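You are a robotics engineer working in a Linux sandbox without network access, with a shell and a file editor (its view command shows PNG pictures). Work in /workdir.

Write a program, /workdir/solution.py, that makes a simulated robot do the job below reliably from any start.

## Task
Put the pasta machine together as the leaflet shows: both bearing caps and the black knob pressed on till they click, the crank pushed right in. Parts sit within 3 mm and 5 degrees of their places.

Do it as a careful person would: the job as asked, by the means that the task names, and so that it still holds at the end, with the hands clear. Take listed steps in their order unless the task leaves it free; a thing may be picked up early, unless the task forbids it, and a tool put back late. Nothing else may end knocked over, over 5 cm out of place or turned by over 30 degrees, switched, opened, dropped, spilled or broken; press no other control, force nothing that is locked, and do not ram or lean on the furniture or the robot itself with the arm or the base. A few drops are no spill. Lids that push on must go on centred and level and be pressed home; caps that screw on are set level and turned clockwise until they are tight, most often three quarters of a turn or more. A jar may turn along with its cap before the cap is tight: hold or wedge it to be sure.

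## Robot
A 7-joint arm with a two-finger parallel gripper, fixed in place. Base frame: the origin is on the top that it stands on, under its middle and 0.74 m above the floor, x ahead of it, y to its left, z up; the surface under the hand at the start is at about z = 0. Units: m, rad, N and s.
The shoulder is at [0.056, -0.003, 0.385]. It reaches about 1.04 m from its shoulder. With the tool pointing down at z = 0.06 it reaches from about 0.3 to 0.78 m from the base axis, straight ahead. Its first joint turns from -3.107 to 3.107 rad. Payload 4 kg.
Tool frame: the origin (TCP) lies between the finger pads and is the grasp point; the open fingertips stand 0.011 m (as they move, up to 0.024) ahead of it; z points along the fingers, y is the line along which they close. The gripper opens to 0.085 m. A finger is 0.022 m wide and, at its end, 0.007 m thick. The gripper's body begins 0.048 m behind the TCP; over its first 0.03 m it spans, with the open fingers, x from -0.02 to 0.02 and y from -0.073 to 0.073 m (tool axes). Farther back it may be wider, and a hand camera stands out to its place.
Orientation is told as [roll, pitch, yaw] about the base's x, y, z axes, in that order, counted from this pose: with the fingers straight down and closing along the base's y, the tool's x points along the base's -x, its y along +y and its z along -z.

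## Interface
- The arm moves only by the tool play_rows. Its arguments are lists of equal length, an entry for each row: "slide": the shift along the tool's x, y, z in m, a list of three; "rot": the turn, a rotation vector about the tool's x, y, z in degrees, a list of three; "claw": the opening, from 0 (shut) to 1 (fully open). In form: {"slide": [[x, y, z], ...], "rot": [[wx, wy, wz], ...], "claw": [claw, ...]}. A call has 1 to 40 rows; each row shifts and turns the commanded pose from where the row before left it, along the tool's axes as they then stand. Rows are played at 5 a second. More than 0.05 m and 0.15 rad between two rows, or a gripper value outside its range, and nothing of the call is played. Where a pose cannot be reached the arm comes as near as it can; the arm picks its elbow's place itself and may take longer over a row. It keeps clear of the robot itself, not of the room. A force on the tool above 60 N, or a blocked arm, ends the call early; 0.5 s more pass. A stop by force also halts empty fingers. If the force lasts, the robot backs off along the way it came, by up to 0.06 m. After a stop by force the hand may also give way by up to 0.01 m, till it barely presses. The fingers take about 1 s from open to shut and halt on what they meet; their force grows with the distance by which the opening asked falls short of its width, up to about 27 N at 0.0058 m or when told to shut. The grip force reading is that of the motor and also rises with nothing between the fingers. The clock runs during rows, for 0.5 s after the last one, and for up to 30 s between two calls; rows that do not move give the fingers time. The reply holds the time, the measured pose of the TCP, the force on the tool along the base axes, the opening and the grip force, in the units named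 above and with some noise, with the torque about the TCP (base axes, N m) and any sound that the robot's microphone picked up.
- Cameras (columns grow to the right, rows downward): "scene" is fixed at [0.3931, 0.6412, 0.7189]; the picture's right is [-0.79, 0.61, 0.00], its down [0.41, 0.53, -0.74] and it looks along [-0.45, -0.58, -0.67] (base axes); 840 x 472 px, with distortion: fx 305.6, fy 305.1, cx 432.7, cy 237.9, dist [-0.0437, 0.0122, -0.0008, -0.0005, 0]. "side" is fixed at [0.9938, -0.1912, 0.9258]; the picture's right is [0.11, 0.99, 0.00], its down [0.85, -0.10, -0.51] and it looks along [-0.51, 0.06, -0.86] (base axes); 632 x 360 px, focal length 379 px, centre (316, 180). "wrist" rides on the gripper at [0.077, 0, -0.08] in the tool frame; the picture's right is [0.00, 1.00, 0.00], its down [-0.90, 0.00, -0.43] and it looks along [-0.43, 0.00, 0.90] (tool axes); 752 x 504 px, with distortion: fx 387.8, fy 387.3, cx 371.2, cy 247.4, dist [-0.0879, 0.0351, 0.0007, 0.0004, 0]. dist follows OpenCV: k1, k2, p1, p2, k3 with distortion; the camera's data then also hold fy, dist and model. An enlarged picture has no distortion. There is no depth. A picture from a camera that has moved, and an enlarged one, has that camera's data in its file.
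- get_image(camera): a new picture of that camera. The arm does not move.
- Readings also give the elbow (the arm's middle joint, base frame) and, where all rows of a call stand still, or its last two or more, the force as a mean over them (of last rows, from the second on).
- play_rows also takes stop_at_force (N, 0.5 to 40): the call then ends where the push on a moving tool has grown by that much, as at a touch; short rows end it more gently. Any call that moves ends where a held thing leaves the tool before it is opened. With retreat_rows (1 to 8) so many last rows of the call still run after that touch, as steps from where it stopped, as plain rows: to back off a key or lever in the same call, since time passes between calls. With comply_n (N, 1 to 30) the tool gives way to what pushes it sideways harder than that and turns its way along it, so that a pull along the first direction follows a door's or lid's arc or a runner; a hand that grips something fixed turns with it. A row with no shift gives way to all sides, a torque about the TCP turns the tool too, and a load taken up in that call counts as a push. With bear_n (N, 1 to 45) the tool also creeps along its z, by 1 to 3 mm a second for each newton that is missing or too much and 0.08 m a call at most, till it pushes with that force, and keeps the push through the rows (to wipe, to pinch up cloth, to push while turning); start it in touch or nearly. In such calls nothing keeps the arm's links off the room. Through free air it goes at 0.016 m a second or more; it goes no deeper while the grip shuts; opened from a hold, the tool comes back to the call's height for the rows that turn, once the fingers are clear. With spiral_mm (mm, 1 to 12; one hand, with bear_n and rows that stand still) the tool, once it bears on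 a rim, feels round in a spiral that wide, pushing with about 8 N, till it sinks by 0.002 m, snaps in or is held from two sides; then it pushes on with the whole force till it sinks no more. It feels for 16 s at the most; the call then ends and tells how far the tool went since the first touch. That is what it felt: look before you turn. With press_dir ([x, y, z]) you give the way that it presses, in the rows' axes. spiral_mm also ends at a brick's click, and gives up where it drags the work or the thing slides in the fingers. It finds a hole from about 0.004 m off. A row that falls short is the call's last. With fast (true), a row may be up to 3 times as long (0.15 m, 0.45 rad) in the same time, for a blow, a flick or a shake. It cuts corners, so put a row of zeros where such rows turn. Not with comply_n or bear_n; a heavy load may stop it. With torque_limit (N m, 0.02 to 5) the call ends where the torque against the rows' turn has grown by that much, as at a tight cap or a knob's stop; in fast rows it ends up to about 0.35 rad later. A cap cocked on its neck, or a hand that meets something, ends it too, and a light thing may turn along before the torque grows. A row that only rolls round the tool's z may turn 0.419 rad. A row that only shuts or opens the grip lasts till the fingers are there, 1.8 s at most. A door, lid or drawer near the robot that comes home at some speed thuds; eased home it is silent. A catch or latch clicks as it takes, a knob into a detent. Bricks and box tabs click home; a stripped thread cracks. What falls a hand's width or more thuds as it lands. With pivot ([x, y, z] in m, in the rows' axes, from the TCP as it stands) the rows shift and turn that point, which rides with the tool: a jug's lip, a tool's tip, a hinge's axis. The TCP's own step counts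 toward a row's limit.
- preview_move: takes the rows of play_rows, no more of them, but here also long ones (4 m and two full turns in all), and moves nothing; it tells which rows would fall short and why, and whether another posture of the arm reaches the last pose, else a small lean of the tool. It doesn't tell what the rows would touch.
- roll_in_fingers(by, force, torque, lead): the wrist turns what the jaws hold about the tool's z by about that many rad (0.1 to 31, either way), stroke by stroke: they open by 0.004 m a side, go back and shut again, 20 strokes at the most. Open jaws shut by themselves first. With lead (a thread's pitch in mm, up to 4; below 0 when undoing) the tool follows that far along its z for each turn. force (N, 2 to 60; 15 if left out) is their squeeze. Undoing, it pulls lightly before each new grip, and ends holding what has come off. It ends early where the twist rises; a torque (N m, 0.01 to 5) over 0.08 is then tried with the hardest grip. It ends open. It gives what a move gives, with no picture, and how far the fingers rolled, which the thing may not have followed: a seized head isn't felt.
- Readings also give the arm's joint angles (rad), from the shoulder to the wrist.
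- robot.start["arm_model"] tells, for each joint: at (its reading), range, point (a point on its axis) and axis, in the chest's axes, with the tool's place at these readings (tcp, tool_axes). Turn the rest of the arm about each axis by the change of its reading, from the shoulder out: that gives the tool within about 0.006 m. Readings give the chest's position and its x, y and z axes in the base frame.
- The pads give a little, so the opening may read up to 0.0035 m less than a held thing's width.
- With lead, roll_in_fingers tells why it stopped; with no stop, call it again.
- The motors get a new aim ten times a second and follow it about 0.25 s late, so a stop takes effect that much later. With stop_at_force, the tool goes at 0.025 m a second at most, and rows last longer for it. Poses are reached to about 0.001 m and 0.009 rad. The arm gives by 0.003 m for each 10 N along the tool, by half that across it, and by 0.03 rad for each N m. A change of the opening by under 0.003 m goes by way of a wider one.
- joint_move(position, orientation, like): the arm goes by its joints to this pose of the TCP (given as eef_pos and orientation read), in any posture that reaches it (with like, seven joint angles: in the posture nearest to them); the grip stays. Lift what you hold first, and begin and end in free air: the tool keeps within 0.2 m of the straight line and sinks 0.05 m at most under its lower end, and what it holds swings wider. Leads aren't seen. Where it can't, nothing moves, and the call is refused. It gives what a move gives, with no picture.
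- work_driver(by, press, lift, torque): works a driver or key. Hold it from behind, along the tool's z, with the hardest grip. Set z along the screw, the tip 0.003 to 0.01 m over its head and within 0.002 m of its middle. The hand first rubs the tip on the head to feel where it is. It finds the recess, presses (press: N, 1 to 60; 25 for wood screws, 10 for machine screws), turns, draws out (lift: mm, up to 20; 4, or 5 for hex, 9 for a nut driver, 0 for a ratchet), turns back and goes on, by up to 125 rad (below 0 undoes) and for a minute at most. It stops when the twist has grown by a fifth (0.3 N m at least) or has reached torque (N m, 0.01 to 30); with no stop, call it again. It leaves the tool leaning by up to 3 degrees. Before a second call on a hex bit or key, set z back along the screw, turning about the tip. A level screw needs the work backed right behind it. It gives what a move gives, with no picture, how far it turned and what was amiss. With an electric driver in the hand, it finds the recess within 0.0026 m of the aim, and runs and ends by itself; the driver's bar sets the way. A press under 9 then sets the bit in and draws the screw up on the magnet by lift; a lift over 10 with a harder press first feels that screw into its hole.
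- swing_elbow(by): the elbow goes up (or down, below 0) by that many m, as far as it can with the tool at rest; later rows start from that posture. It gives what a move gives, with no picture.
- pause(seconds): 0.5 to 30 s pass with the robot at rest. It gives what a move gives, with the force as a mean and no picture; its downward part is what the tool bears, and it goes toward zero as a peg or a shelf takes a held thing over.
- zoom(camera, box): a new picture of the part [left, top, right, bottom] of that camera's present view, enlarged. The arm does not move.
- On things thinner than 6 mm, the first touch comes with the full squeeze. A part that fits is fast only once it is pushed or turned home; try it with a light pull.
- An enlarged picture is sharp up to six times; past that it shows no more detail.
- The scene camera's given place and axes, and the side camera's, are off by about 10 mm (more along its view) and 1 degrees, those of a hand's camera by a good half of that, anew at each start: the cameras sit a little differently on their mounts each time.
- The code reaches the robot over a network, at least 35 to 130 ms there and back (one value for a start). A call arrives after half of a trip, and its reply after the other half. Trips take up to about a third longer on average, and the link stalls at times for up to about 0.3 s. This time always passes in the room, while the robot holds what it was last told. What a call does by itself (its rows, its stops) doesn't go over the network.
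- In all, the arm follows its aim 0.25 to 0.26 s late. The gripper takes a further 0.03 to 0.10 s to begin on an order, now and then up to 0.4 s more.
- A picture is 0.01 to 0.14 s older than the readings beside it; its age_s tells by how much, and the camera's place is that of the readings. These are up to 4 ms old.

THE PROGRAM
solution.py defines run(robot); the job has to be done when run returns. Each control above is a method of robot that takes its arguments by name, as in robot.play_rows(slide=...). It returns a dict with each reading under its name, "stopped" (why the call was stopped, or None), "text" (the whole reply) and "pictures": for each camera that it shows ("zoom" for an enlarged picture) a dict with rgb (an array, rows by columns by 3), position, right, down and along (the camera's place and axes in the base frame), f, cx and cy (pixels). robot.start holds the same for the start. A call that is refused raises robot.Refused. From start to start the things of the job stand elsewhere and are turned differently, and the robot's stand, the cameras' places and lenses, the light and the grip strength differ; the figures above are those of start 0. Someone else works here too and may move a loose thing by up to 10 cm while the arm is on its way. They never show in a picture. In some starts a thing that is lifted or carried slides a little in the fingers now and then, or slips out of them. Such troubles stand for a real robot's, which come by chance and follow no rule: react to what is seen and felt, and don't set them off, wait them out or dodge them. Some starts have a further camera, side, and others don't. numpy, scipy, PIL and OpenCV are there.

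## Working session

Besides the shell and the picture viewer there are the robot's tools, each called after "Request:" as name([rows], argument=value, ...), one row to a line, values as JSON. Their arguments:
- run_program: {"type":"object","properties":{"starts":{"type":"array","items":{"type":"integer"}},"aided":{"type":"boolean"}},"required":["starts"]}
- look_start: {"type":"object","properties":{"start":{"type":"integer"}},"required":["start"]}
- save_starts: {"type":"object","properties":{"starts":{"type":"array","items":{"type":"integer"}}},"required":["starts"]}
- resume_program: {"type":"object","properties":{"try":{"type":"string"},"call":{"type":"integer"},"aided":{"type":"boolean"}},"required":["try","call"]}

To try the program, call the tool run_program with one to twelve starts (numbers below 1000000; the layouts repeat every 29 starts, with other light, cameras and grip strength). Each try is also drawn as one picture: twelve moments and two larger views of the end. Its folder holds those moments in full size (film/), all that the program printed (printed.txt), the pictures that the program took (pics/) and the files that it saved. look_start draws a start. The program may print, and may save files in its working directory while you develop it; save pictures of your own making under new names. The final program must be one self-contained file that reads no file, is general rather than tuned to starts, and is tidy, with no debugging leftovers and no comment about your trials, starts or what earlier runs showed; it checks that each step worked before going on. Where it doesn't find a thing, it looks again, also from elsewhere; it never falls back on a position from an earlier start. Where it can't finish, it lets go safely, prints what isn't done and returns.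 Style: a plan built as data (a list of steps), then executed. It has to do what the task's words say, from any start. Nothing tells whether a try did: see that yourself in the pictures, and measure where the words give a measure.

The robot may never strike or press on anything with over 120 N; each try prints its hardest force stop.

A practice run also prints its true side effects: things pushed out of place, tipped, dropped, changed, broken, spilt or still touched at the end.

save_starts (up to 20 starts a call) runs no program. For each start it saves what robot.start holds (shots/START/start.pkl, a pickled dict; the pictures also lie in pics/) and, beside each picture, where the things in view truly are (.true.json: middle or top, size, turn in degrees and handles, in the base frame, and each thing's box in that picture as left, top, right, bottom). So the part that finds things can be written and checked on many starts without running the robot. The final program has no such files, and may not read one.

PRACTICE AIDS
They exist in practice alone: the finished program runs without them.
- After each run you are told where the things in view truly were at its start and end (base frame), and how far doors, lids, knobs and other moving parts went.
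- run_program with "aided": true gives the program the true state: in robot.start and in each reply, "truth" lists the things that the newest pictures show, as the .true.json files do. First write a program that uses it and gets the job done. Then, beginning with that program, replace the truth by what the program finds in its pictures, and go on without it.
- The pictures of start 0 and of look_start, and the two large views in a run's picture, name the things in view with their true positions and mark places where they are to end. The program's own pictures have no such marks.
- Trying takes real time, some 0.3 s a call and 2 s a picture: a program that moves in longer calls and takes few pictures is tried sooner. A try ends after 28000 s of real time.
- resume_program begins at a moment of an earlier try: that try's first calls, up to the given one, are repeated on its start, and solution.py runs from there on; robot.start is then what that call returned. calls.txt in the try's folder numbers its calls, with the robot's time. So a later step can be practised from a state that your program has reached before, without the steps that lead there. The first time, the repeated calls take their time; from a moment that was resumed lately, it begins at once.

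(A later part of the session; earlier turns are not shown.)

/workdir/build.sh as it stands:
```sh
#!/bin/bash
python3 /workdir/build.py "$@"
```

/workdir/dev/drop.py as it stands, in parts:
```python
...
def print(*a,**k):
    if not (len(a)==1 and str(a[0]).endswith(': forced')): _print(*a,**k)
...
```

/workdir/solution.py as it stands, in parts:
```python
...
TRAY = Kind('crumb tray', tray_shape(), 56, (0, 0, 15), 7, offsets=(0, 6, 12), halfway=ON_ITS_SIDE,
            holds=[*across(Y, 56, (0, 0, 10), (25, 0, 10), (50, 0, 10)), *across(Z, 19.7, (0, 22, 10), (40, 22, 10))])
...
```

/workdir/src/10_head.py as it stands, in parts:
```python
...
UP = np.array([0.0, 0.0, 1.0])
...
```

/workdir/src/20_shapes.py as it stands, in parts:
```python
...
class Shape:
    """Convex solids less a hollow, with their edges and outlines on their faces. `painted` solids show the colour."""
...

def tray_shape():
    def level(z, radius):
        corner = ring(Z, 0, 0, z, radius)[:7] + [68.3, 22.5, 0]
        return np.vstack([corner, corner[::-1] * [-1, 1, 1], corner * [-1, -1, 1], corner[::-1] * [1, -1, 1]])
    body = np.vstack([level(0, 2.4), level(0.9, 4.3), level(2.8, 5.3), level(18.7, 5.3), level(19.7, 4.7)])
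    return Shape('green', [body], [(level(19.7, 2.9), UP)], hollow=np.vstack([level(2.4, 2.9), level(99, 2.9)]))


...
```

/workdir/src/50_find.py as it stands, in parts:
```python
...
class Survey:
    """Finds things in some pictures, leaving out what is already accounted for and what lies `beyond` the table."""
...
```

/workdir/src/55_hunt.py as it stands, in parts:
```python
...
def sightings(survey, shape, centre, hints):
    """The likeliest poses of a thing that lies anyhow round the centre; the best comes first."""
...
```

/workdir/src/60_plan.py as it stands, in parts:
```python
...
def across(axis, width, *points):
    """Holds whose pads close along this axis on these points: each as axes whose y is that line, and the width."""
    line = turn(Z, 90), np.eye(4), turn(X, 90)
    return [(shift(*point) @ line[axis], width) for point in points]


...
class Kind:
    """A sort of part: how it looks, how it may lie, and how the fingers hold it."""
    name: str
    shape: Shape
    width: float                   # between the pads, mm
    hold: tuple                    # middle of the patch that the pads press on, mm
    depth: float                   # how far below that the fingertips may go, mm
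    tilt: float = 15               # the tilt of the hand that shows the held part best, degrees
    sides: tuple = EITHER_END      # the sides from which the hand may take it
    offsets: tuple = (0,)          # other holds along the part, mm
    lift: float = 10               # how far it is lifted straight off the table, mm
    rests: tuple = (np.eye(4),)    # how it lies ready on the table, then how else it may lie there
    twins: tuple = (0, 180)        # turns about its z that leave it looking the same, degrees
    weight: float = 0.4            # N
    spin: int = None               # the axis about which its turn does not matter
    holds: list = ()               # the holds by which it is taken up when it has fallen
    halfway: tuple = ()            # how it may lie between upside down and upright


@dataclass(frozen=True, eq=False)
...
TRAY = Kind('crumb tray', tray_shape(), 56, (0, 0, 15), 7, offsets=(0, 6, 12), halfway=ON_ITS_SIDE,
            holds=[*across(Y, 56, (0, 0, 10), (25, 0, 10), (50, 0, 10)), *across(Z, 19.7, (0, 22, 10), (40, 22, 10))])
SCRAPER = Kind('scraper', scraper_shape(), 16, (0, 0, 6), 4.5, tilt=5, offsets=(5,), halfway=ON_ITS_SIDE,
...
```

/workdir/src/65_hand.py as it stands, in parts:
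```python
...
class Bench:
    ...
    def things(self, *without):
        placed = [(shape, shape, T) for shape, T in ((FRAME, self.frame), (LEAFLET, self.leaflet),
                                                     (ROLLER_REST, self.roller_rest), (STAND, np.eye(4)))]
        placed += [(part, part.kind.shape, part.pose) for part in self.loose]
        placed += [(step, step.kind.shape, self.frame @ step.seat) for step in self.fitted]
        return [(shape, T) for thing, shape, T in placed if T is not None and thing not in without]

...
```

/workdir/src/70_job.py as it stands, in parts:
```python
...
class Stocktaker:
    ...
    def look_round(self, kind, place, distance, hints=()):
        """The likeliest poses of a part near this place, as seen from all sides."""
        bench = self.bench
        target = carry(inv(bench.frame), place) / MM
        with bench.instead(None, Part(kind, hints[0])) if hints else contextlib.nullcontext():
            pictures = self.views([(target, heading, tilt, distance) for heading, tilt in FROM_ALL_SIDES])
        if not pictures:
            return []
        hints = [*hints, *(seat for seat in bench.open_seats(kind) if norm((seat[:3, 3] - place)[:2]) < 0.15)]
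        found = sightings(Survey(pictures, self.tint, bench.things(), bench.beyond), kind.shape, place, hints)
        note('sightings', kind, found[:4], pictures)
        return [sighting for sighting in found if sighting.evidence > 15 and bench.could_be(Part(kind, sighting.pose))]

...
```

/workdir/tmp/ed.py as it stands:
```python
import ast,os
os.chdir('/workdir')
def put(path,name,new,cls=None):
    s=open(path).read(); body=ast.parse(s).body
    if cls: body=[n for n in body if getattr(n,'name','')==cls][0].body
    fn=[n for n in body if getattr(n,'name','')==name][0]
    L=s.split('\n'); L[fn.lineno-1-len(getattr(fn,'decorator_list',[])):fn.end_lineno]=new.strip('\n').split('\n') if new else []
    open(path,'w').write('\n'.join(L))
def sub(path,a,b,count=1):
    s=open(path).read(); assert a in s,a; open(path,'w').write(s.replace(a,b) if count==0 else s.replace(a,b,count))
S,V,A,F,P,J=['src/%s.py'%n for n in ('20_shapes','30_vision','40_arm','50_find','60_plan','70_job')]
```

```bash
cd /workdir && sed -n 330,623p src/70_job.py; cat tmp/tr.py
```

```text
        note('closed', hand.gap, hand.reply['grasp_force'], hand.reply['contact_force'], to_vector(inv(tool()) @ hand.tool))
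        if not max(grip.width - 7, EMPTY) < hand.gap < grip.width + 4:
            hand.fingers(grip.opening)
            hand.play(straight(hand.aim, tool(APPROACH), 6))
            raise Trouble('the fingers did not close on it')

    def pick(self, part, grip):
        hand, bench = self.hand, self.bench
        try:
            self.reach_for(part, grip)
        except Trouble:
            bench.lose(part)
            raise
        bench.loose.remove(part)
        hand.held, hand.in_hand, hand.width, hand.clicked = part, inv(hand.tool) @ part.pose, grip.width, False
        if bench.clearance(part.skin + UP * part.kind.lift * MM) > 6:
            hand.shift_by(UP * part.kind.lift, 6)
        else:
            hand.draw_out(45)
        hand.look_at_held()

    def bring_to_free_spot(self, step):
        """Brings the held part over a place for it. Gives the pose in which to let go, and how it should then lie."""
        hand = self.hand
        part, grip = hand.load, Grip(0, inv(hand.in_hand), hand.width, hand.width + 10)
        spots = self.bench.free_spots(part)
        options = [(goal.cost + release(part.kind, goal.rest, grip)[0], goal) for goal in landings(part)]
        for cost, goal in sorted(options, key=lambda option: option[0]):
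            for tipped, lying in self.places(step, part, grip, goal, spots) if cost < 99 else ():
                with contextlib.suppress(NoWay):
                    hand.travel(pose(UP * 20 * MM) @ tipped @ grip.pose)
                    return tipped, lying, not goal.onward and max(apart(tipped, lying)) < 2
        hand.put_down()
        raise Trouble('there is no place to set it down')

    def set_aside(self, step):
        """Sets the held part down on a free spot, lying as nearly ready as the grip allows."""
        hand, bench = self.hand, self.bench
        tipped, lying, ready = self.bring_to_free_spot(step)
        part = Part(hand.held.kind, lying)
        hand.look_at_held()
        hand.feel(pose(UP * 4 * MM) @ tipped @ inv(hand.in_hand), 4, 6)
        hand.feel(pose(UP * (-3 if ready else -1.5) * MM) @ tipped @ inv(hand.in_hand), 1.2, 5)
        note('aside', ready, tipped, hand.tool @ hand.in_hand, hand.reply['text'])
        bench.loose.append(part)
        hand.fingers(hand.width + 4)       # the part settles between the fingers before they open further
        hand.let_go(10, 20 if ready else 45)
        if not ready:
            hand.rise()
            bench.lose(part)

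    # -------- putting in

    def follow_frame(self, pictures, others):
        """Checks that the frame is still there, and follows it if it has been shifted a little."""
        bench = self.bench
        found, support = confirm(pictures, FRAME, bench.frame, others, bench.frame, STANDING_STILL, ON_TABLE)
        note('local', to_vector(inv(bench.frame) @ found), support)
        distance, angle = apart(found, bench.frame)
        if support < 0.5:
            self.stocktaker.measured = False
            raise Trouble('the frame is not where it was')
        if distance > 1 or angle > 0.5:
            bench.frame = found

    def put_in(self, step, seat):
        """Brings the held part through the step's gates to its seat, by sight and by touch."""
        hand, bench = self.hand, self.bench

        def tool_for(distance, nudge=(0, 0, 0)):
            return bench.frame @ shift(*(np.multiply(step.way, distance) + nudge)) @ seat @ inv(hand.in_hand)

        def distance():
            return (inv(bench.frame) @ hand.tool @ hand.in_hand - seat)[:3, 3] @ step.way / MM

        def enters(gate, nudge):
            hand.feel(tool_for(gate + 4), 4, 7)
            hand.look_at_held()
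            hand.settle(tool_for(gate + 2, nudge))
            before = hand.in_hand
            hand.feel(tool_for(gate - 4, nudge), 1.2, 7)
            hand.look_at_held()
            note('entered', gate, to_vector(inv(bench.frame @ seat) @ hand.tool @ hand.in_hand), hand.reply['text'])
            return apart(before, hand.in_hand)[1] < 1.5 and distance() < max(gate - 2.5, 2.5)

        def sinks():
            if distance() > 5:
                hand.feel(tool_for(3), 4, 7)
            for pace, force in ((1, 7), (0.6, 4), (0.6, 8)):
                hand.feel(tool_for(-2.5), pace, force)
                hand.look_at_held()
                note('down', to_vector(inv(bench.frame @ seat) @ hand.tool @ hand.in_hand), hand.reply['text'])
                if distance() < 2.8 or hand.clicked:
                    return True
            return distance() < 5

        hand.travel(tool_for(step.gates[0] + 14))
        picture = hand.look_at_held()
        self.follow_frame([picture], [*bench.things(FRAME), (step.kind.shape, hand.tool @ hand.in_hand)])
        try:
            if not all(any(enters(gate, nudge) for nudge in NUDGES) for gate in step.gates) or not sinks():
                raise Trouble('it does not go in')
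        except Trouble:
            hand.play(straight(hand.aim, tool_for(step.gates[0] + 14), 4))
            raise
        bench.fitted.append(step)
        hand.let_go(step.slack)

    # -------- pushing home and checking

    def press(self, step):
        """Presses on the middle of a fitted part with the fingertips."""
        hand, (gap, height), force = self.hand, step.press, FIRMLY if step.clicks else LIGHTLY
        spot, back = self.bench.frame @ step.seat @ shift(z=height), shift(z=-finger_reach(gap))
        poses = [(abs(tilt) / 5, spot @ side @ TOOL_DOWN @ turn(Y, tilt) @ back)
                 for side in step.kind.sides for tilt in range(-20, 25, 5)]
        poses = [(cost + strain(T) + apart(T, hand.aim)[1] / 60, T) for cost, T in poses
                 if within_reach(T) and self.bench.hand_room(T, gap, step) > 1]
        if not poses:
            raise NoWay('there is no room to press on it')
        top = min(poses, key=lambda option: option[0])[1]
        over = pose(UP * 12 * MM) @ top
        if apart(hand.aim, over)[0] > 25 or apart(hand.aim, over)[1] > 12:
            hand.travel(pose(UP * 25 * MM) @ top)
        hand.fingers(gap)
        hand.settle(over, 1, 1)
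        hand.feel(pose(UP * -0.6 * force * MM) @ top, 1, force)
        note('press', to_vector(inv(top) @ hand.tool), hand.reply['contact_force'], hand.reply['text'])
        hand.go(straight(hand.aim, over, 8))

    def push_crank_in(self, step):
        """Takes the hanging crank at its bend, which sets its arm upright, lifts it level and pushes it right in."""
        hand, bench = self.hand, self.bench
        part = self.inspect(step, HANGING_LOOSE)
        seat = bench.frame @ step.seat
        out, _, _, _, sideways, droop = to_vector(inv(seat) @ part.pose)
        sag = from_vector(np.array([0, 0, 0, 0, sideways, droop]))
        hanging = seat @ SOCKET_MOUTH @ sag @ inv(SOCKET_MOUTH) @ pose((out, 0, 0))
        at_bend, back = shift(52, 18, 0) @ turn(X, -90), shift(z=-finger_reach(CRANK.width))
        grips = [(abs(lean), turn(X, lean) @ at_bend @ side @ turn(Y, tilt) @ back)
                 for lean in range(-20, 25, 5) for side in EITHER_END for tilt in (0, -10, 10, -20, 20)]
        grips = [(cost + strain(hanging @ T), T) for cost, T in grips
                 if within_reach(hanging @ T) and bench.hand_room(seat @ T, 40, step) > 3]
        if not grips:
            raise NoWay('there is no room to push it')
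        grip = min(grips, key=lambda option: option[0])[1]
        hand.travel(pose(UP * 0.05) @ hanging @ grip)
        hand.fingers(40)
        hand.feel(hanging @ grip, 4, 6)
        hand.settle(hanging @ grip)
        try:
            hand.fingers(0)
            note('regrip', hand.gap, hand.reply['contact_force'], inv(bench.frame) @ hanging)
            if abs(hand.gap - CRANK.width) < 4:
                level = seat @ inv(hanging) @ hand.tool
                hand.settle(pose(seat[:3, X] * out) @ level, 0.5, 2)
                hand.feel(pose(seat[:3, X] * -6 * MM) @ level, 0.7, LIGHTLY)
                note('pushed', to_vector(inv(seat) @ hand.tool @ inv(level) @ seat), hand.reply['contact_force'], hand.reply['text'])
        finally:
            hand.fingers(18)
            hand.shift_by(-20 * hand.aim[:3, Z], 7)

    def disown(self, step):
        """Counts the step's part as astray, unless it has clicked on."""
        if not (step.clicks and self.hand.clicked):
            self.bench.fitted.remove(step)
            self.bench.lose(Part(step.kind, self.bench.frame @ step.seat))

    def inspect(self, step, offset=np.eye(4)):
        """The part at the step's place, or at this offset from it, as seen from above and from the front."""
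        hand, bench, shape = self.hand, self.bench, step.kind.shape
        middle = carry(bench.frame @ step.seat, shape.middle)
        pictures = []
        for headings, tilts in (((0, 180), (10, 0, 20)), ((-90, -65, -115), (-20, -10))):
            views = [(rank / 4, view_of(middle, bearing(bench.frame[:3, X]) + heading, tilt, distance))
                     for rank, (distance, tilt) in enumerate(itertools.product((180, 220, 260), tilts))
                     for heading in headings]
            views.sort(key=lambda view: view[0] + np.abs(joints_for(view[1]) - hand.joints).max() / 4)
            pictures.append(hand.look_from(T for _, T in views))
        self.follow_frame(pictures, bench.things(FRAME))
        seat, others = bench.frame @ step.seat, bench.things(step)
        axes, doubt = (seat @ SOCKET_MOUTH, DANGLING) if step.kind is CRANK else (seat, ASKEW)
        found, support = confirm(pictures, shape, seat @ offset, others, axes, SITTING, doubt)
        if support < 0.55:
            found, support = refine(pictures, shape, seat @ offset, others, axes, 1.5 * doubt)
        note('seated', Part(step.kind, found), *pictures, support, to_vector(inv(seat) @ found))
        if support < 0.55:
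            self.disown(step)
            raise Trouble('it is not to be seen at its place')
        return Part(step.kind, found)

    def is_home(self, step):
        return (self.hand.clicked or not step.clicks) and self.inspect(step).sits(self.bench.frame @ step.seat)

    def drive_home(self, step):
        """Pushes on the part, if need be, till it is heard and seen to be home."""
        for _ in range(PUSHES):
            if self.is_home(step):
                return
            with contextlib.suppress(NoWay):
                if step.kind is CRANK:
                    self.push_crank_in(step)
                elif step.press:
                    self.press(step)
        if not self.is_home(step):
            self.disown(step)
            raise Trouble('it does not sit in its place')

    # -------- the steps

    def fetch(self, kind):
        """The part of this kind to take next. One that has gone astray comes first."""
        bench = self.bench
        parts = [part for part in bench.loose if part.kind is kind]
        if len(parts) < bench.wanted(kind):
            return self.stocktaker.hunt(kind)
        return min(parts, key=lambda part: norm(part.pose[:3, 3]))

    def advance(self, step):
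        """Does the step, or else brings its part to where it can be done from. Tells whether the step is done."""
        bench = self.bench
        if step not in bench.fitted:
            part = self.fetch(step.kind)
            if part.sits(bench.frame @ step.seat, 6 if step.kind is CRANK else 1):
                bench.loose.remove(part)
                bench.fitted.append(step)
                self.hand.clicked = False
            elif choice := self.fitting_grip(step, part):
                self.pick(part, choice[0])
                self.tried.pop()
                self.put_in(step, choice[1])
            else:
                self.pick(part, self.righting_grip(step, part))
                self.set_aside(step)
                return False
            if step.kind is CRANK:
                self.push_crank_in(step)
        self.drive_home(step)
        return True

    def free_hand(self, step):
        """Sets down whatever the hand holds and rises clear of the table."""
        if self.hand.held:
            self.set_aside(step)
        self.hand.rise()

    def carry_out(self, step):
        """Works at the step till it is done, taking stock anew after any trouble."""
        hand, troubled, searches, self.tried = self.hand, False, 0, []
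        for _ in range(ATTEMPTS):
            try:
                if troubled or not self.stocktaker.measured:
                    self.free_hand(step)
                    self.stocktaker.take_stock()
                troubled = False
                if self.advance(step):
                    return
            except (Trouble, ValueError) as trouble:       # a ValueError: nothing was seen to reckon with
                note('TROUBLE', str(trouble), hand.reply['text'], traceback.format_exc() * isinstance(trouble, ValueError))
                print(f'{step.title}: {trouble}')
                troubled, searches = True, searches + isinstance(trouble, Missing)
                if isinstance(trouble, Slip) and hand.held:
                    self.bench.lose(hand.load)
                    hand.held = None
                if searches == SEARCHES:
                    raise
        raise Trouble('all attempts are used up')

    def withdraw(self, step):
        """Leaves the hand empty and clear of everything, however the work has ended."""
        for let_go in (functools.partial(self.set_aside, step), self.hand.put_down):
            with contextlib.suppress(Trouble, ValueError):
                if self.hand.held:
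                    let_go()
        with contextlib.suppress(Trouble):
            self.hand.rise()


def run(robot):
    job = Job(robot)
    for step in PLAN + SECOND_CHECKS:
        note('STEP', step.title)
        try:
            job.carry_out(step)
        except Exception as trouble:
            note('GIVE UP', traceback.format_exc())
            print(f'Giving up: {trouble}')
            for left in PLAN:
                if left is step or left not in job.bench.fitted:
                    print(f'Not done: {left.title}')
            break
    else:
        print('The pasta machine is put together.')
    job.withdraw(step)
from off import *
import json,re
CAMR=np.array([[0,1,0],[-np.cos(np.radians(25.4)),0,-np.sin(np.radians(25.4))],[-np.sin(np.radians(25.4)),0,np.cos(np.radians(25.4))]]).T
def poses(l): return [pose(np.array(a.split(),float)*MM,Rotation.from_euler('xyz',np.array(b.split(),float),degrees=True).as_matrix()) for a,b in re.findall(r'<\[([^\]]*)\] \[([^\]]*)\]>',l)]
def pictures(d,upto,n,mount,gap=85):
    fs=sorted(glob.glob(d+'/pics/*_wrist.png'),key=lambda f:int(f.split('/')[-1].split('_')[0]))[1:]
    calls=[int(l.split()[0]) for l in open(d+'/calls.txt') if 'get_image' in l]
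    out=[]
    for f in [f for f,c in zip(fs,calls) if c<=upto][-n:]:
        j=json.load(open(f[:-3]+'json')); j['rgb']=cv2.imread(f)[:,:,::-1].copy()
        u,_,v=np.linalg.svd(np.array([j['right'],j['down'],j['along']]).T@CAMR.T); R=u@v
        out.append(Picture(j,pose(np.array(j['position'])-R@CAMERA_AT,R),gap,mount))
    return out
def cases(word,pat='runs/0[3-4]*/log.txt'):
    for f in sorted(glob.glob('/workdir/'+pat)):
        mount=frame=None
        for l in open(f):
            w=l.split()
            if len(w)>3 and w[2]=='frame' and w[3].isdigit():
                a,b=re.findall(r'\[\[([^\]]*)\] \[([^\]]*)\]\]',l)[0]; mount=from_vector(np.r_[np.array(a.split(),float)*MM,np.radians(np.array(b.split(),float))]); frame=poses(l)[0]
            if word in l and '#' in l and mount is not None: yield os.path.dirname(f),int(w[0]),poses(l)[0],mount,frame
def tray(times):
    def level(z, radius):
        corner = ring(Z, 0, 0, z, radius)[:7] + [68.3, 22.5, 0]
        return np.vstack([corner, corner[::-1] * [-1, 1, 1], corner * [-1, -1, 1], corner[::-1] * [1, -1, 1]])
    body = np.vstack([level(0, 2.4), level(0.9, 4.3), level(2.8, 5.3), level(18.7, 5.3), level(19.7, 4.7)])
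    return Shape('green', [body], [(level(19.7, 2.9), UP)]+times*[(level(2.6, 2.7), UP)], hollow=np.vstack([level(2.4, 2.9), level(99, 2.9)]))
if __name__=='__main__':
  S=[tray(0),tray(1),tray(2)]
  for d,call,T,mount,frame in list(cases('sighting crumb'))[int(sys.argv[1])::2]:
    if '045_start706' not in d and call%2 and '045' not in d: continue
    sv=Fake(); sv.pictures=pictures(d,call,5,mount); sv.known=[(FRAME,frame)]
    flip=T@pose(S[0].middle)@turn(X,180)@pose(-S[0].middle)
    print(d[-12:],call,'up %.2f'%T[2,2],*['| %4.0f %.2f / %4.0f %.2f'%(a.evidence,a.share,b.evidence,b.share) for s in S for a,b in [(sight(sv,s,T),sight(sv,s,flip))]],flush=True)
```

```bash
cd /workdir && cat > tmp/e.py <<'EOF'
from ed import *
sub(S,'''def tray_shape():
    def level''','''def tray_shape(floor_lines=0):
    def level''')
sub(S,'''    return Shape('green', [body], [(level(19.7, 2.9), UP)], hollow=np.vstack([level(2.4, 2.9), level(99, 2.9)]))''',
'''    outlines = [(level(19.7, 2.9), UP)] + floor_lines * [(level(2.6, 2.7), UP)]
    return Shape('green', [body], outlines, hollow=np.vstack([level(2.4, 2.9), level(99, 2.9)]))''')
sub(P,'''    halfway: tuple = ()            # how it may lie between upside down and upright
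''','''    halfway: tuple = ()            # how it may lie between upside down and upright
    detailed: Shape = None         # its shape with further lines, where these are needed to tell top from bottom
''')
sub(P,'''            holds=[*across(Y, 56, (0, 0, 10), (25, 0, 10), (50, 0, 10)), *across(Z, 19.7, (0, 22, 10), (40, 22, 10))])''',
'''            holds=[*across(Y, 56, (0, 0, 10), (25, 0, 10), (50, 0, 10)), *across(Z, 19.7, (0, 22, 10), (40, 22, 10))],
            detailed=tray_shape(floor_lines=2))''')
sub(J,'''        found = sightings(Survey(pictures, self.tint, bench.things(), bench.beyond), kind.shape, place, hints)
''','''        survey = Survey(pictures, self.tint, bench.things(), bench.beyond)
        found = sightings(survey, kind.detailed or kind.shape, place, hints)
''')
EOF
PYTHONPATH=tmp:$PYTHONPATH python3 tmp/e.py && cat dev/tip.py && cat build.py && nproc
(PYTHONPATH=tmp:$PYTHONPATH timeout 400 python3 tmp/tr.py 0 > tmp/tr0.txt 2>&1 &  PYTHONPATH=tmp:$PYTHONPATH timeout 400 python3 tmp/tr.py 1 > tmp/tr1.txt 2>&1; wait); cat tmp/tr0.txt tmp/tr1.txt
```

```text
import re
def seed_of(): return int(re.search(r'start(\d+)',os.getcwd()).group(1))
HUNTS=[]
_hunt=Stocktaker.hunt
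def hunt(self,kind):
    robot=self.hand.robot; n=len(robot.pics); st=state(JOB[0]); part=None
    try: part=_hunt(self,kind); return part
    finally:
        ts=[t for p in robot.pics[n:] for t in (p['truth'] or []) if t['name']==kind.name]
        pass
        if part and ts:
            t=min(ts,key=lambda t:norm(part.middle-t['centre']))
            print('  hunt',kind.name,'views',len(robot.pics)-n,'err %.0f'%(norm(part.middle-t['centre'])/MM),'tilt %.0f'%np.degrees(np.arccos(part.pose[2,2])),'true',t['tilt'],'at',np.round(carry(inv(self.bench.frame),part.middle)/MM))
        else: print('  hunt',kind.name,part and fmt(part),{tuple(np.round(t['centre'],2).tolist()) for t in ts})
Stocktaker.hunt=hunt
CASES=[[(NOODLE,90),(NOODLE,-90),(NOODLE,90)],[(NOODLE,-90),(NOODLE,90),(NOODLE,-90)],[(HOPPER,180),(NOODLE,90),(TRAY,90)],[(NOODLE,180),(LID,130)],[(TRAY,180),(NOODLE,-90),(SCRAPER,90)],[(NOODLE,90),(NOODLE,90),(KNOB,90)]]
def _run(robot):
    job=Job(robot); hand=job.hand; bench=job.bench; job.stocktaker.take_stock()
    let_go=hand.let_go
    def watched(slack,distance=20):
        kind=hand.held.kind; at=hand.load.middle
        def tilt():
            ts=[t for t in hand.reply.get('truth') or [] if t['name']==kind.name]
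            return ts and min(ts,key=lambda t:norm(at-t['centre']))['tilt']
        up=hand.load.pose[2,:3]; a=tilt(); hand.fingers(hand.width+slack); b=tilt(); let_go(slack,distance); print('  let go',np.round(up,2),a,b,tilt())
    hand.let_go=watched
    def attempt(step,f):
        try:
            job.free_hand(step)
            return f()
        except Trouble as e:
            note('TROUBLE',str(e),hand.reply['text'])
            if isinstance(e,Slip) and hand.held: bench.lose(Part(hand.held.kind,hand.tool@hand.in_hand)); hand.held=None
    for kind,angle in CASES[seed_of()%6]:
        step=[s for s in PLAN if s.kind is kind][0]; note('STEP',step.title); R=turn(Y,90) if angle=='y' else turn(X,angle); rests=kind.rests; job.tried=[]
        print('CASE',kind.name,angle); cur=[None]
        def spoil():
            part=cur[0]=job.fetch(kind)
            if abs(np.degrees(np.arccos(part.pose[2,2])-np.arccos(R[2,2])))<20: return True
            cur[0]=None
            job.pick(part,job.righting_grip(step,part)); job.set_aside(step)
            if not bench.astray: hand.rise(); bench.lose(bench.loose[-1])
        object.__setattr__(kind,'rests',(R,)); job.fitting_grip=lambda *a:True
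        for _ in range(3):
            if attempt(step,spoil): break
        object.__setattr__(kind,'rests',rests); del job.fitting_grip
        print(' righting',CALLS[0])
        def right():
            part=cur[0] or job.fetch(kind); cur[0]=None
            if part.pose[2,2]>0.99: return True
            job.pick(part,job.righting_grip(step,part)); job.set_aside(step)
            if not bench.astray: hand.rise(); bench.lose(bench.loose[-1])
        for i in range(4):
            if attempt(step,right): print(' RIGHTED after',i); break
        else: print(' FAILED')
        bench.astray=[]
    robot.pics.clear()
import sys,glob,re,os,py_compile
os.chdir('/workdir')
s='\n\n'.join(open(f).read() for f in sorted(glob.glob('src/[1-7]*.py')))
if len(sys.argv)==1: s=re.sub(r'(?m)^ *note\(.*\n','',s)
s+=''.join(open('dev/%s.py'%n).read() for n in sys.argv[1:])
open('solution.py','w').write(s); py_compile.compile('solution.py',doraise=True)
2
030_start102 74 up 0.99 |  284 0.68 /  240 0.75 |  308 0.67 /  240 0.75 |  334 0.66 /  240 0.75
030_start103 76 up -0.00 |  300 0.86 /  282 0.78 |  316 0.89 /  273 0.73 |  333 0.91 /  266 0.68
030_start103 134 up 1.00 |  349 0.88 /  253 0.82 |  379 0.85 /  253 0.82 |  372 0.74 /  253 0.82
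032_start216 66 up 1.00 |  331 0.82 /  236 0.75 |  380 0.85 /  236 0.75 |  428 0.87 /  236 0.75
035_start306 66 up 1.00 |  332 0.84 /  247 0.81 |  376 0.85 /  247 0.81 |  421 0.85 /  247 0.81
041_start502 76 up 1.00 |  220 0.53 /  178 0.55 |  258 0.55 /  178 0.55 |  292 0.56 /  178 0.55
041_start504 76 up 0.99 |  302 0.74 /  251 0.80 |  287 0.62 /  251 0.80 |  272 0.53 /  251 0.80
045_start704 369 up 0.98 |  382 0.93 /  279 0.88 |  412 0.90 /  279 0.88 |  442 0.88 /  279 0.88
045_start704 430 up 0.98 |  363 0.89 /  277 0.89 |  398 0.87 /  277 0.89 |  438 0.87 /  277 0.89
045_start704 493 up 1.00 |  346 0.92 /  235 0.81 |  392 0.94 /  235 0.81 |  436 0.96 /  235 0.81
045_start706 75 up 1.00 |  159 0.41 /  147 0.48 |  128 0.28 /  147 0.48 |  115 0.22 /  147 0.48
045_start706 133 up 1.00 |  229 0.58 /  205 0.67 |  199 0.44 /  205 0.67 |  168 0.33 /  205 0.67
045_start706 202 up 1.00 |  267 0.67 /  173 0.55 |  289 0.64 /  173 0.55 |  338 0.68 /  173 0.55
030_start103 92 up 0.01 |  359 0.68 /  294 0.52 |  363 0.66 /  277 0.47 |  392 0.68 /  261 0.42
031_start103 84 up 1.00 |  499 0.78 /  348 0.69 |  574 0.78 /  348 0.69 |  626 0.76 /  348 0.69
031_start103 140 up 1.00 |  438 0.69 /  303 0.61 |  468 0.64 /  303 0.61 |  505 0.60 /  303 0.61
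032_start211 106 up 1.00 |  451 0.71 /  343 0.70 |  487 0.67 /  343 0.70 |  523 0.65 /  343 0.70
032_start216 82 up 1.00 |  481 0.72 /  349 0.68 |  533 0.72 /  349 0.68 |  569 0.69 /  349 0.68
033_start227 88 up 1.00 |  577 0.79 /  382 0.67 |  636 0.77 /  382 0.67 |  722 0.78 /  382 0.67
033_start229 96 up 1.00 |  575 0.85 /  368 0.69 |  637 0.80 /  368 0.69 |  688 0.76 /  368 0.69
035_start306 82 up 1.00 |  491 0.73 /  321 0.61 |  497 0.66 /  321 0.61 |  529 0.63 /  321 0.61
045_start704 385 up 0.98 |  517 0.86 /  326 0.71 |  523 0.77 /  326 0.71 |  586 0.78 /  326 0.71
045_start704 447 up 0.98 |  563 0.82 /  283 0.55 |  616 0.79 /  283 0.55 |  667 0.76 /  283 0.55
045_start704 510 up 1.00 |  467 0.85 /  327 0.76 |  536 0.87 /  327 0.76 |  613 0.89 /  327 0.76
045_start706 93 up 1.00 |  351 0.59 /  306 0.68 |  301 0.44 /  306 0.68 |  260 0.34 /  306 0.68
045_start706 151 up 1.00 |  354 0.59 /  286 0.63 |  302 0.44 /  286 0.63 |  263 0.35 /  286 0.63
045_start706 219 up 1.00 |  472 0.71 /  318 0.62 |  514 0.68 /  318 0.62 |  600 0.71 /  318 0.62
```

```bash
cd /workdir && ./build.sh && python3 tmp/lint.py | grep -v shadows; awk 'length>120' solution.py | wc -l; grep -n "note(\|traceback\|open(" solution.py; cp solution.py tmp/final_046.py; rm -rf src_v7; cp -r src src_v7; python3 -c "import solution; print(solution.TRAY.detailed is not None, len(solution.PLAN))"; wc -l solution.py
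```

```text
unused top ['run']
undefined []
unused attrs set()
2080 lines
0
True 12
2079 solution.py
```

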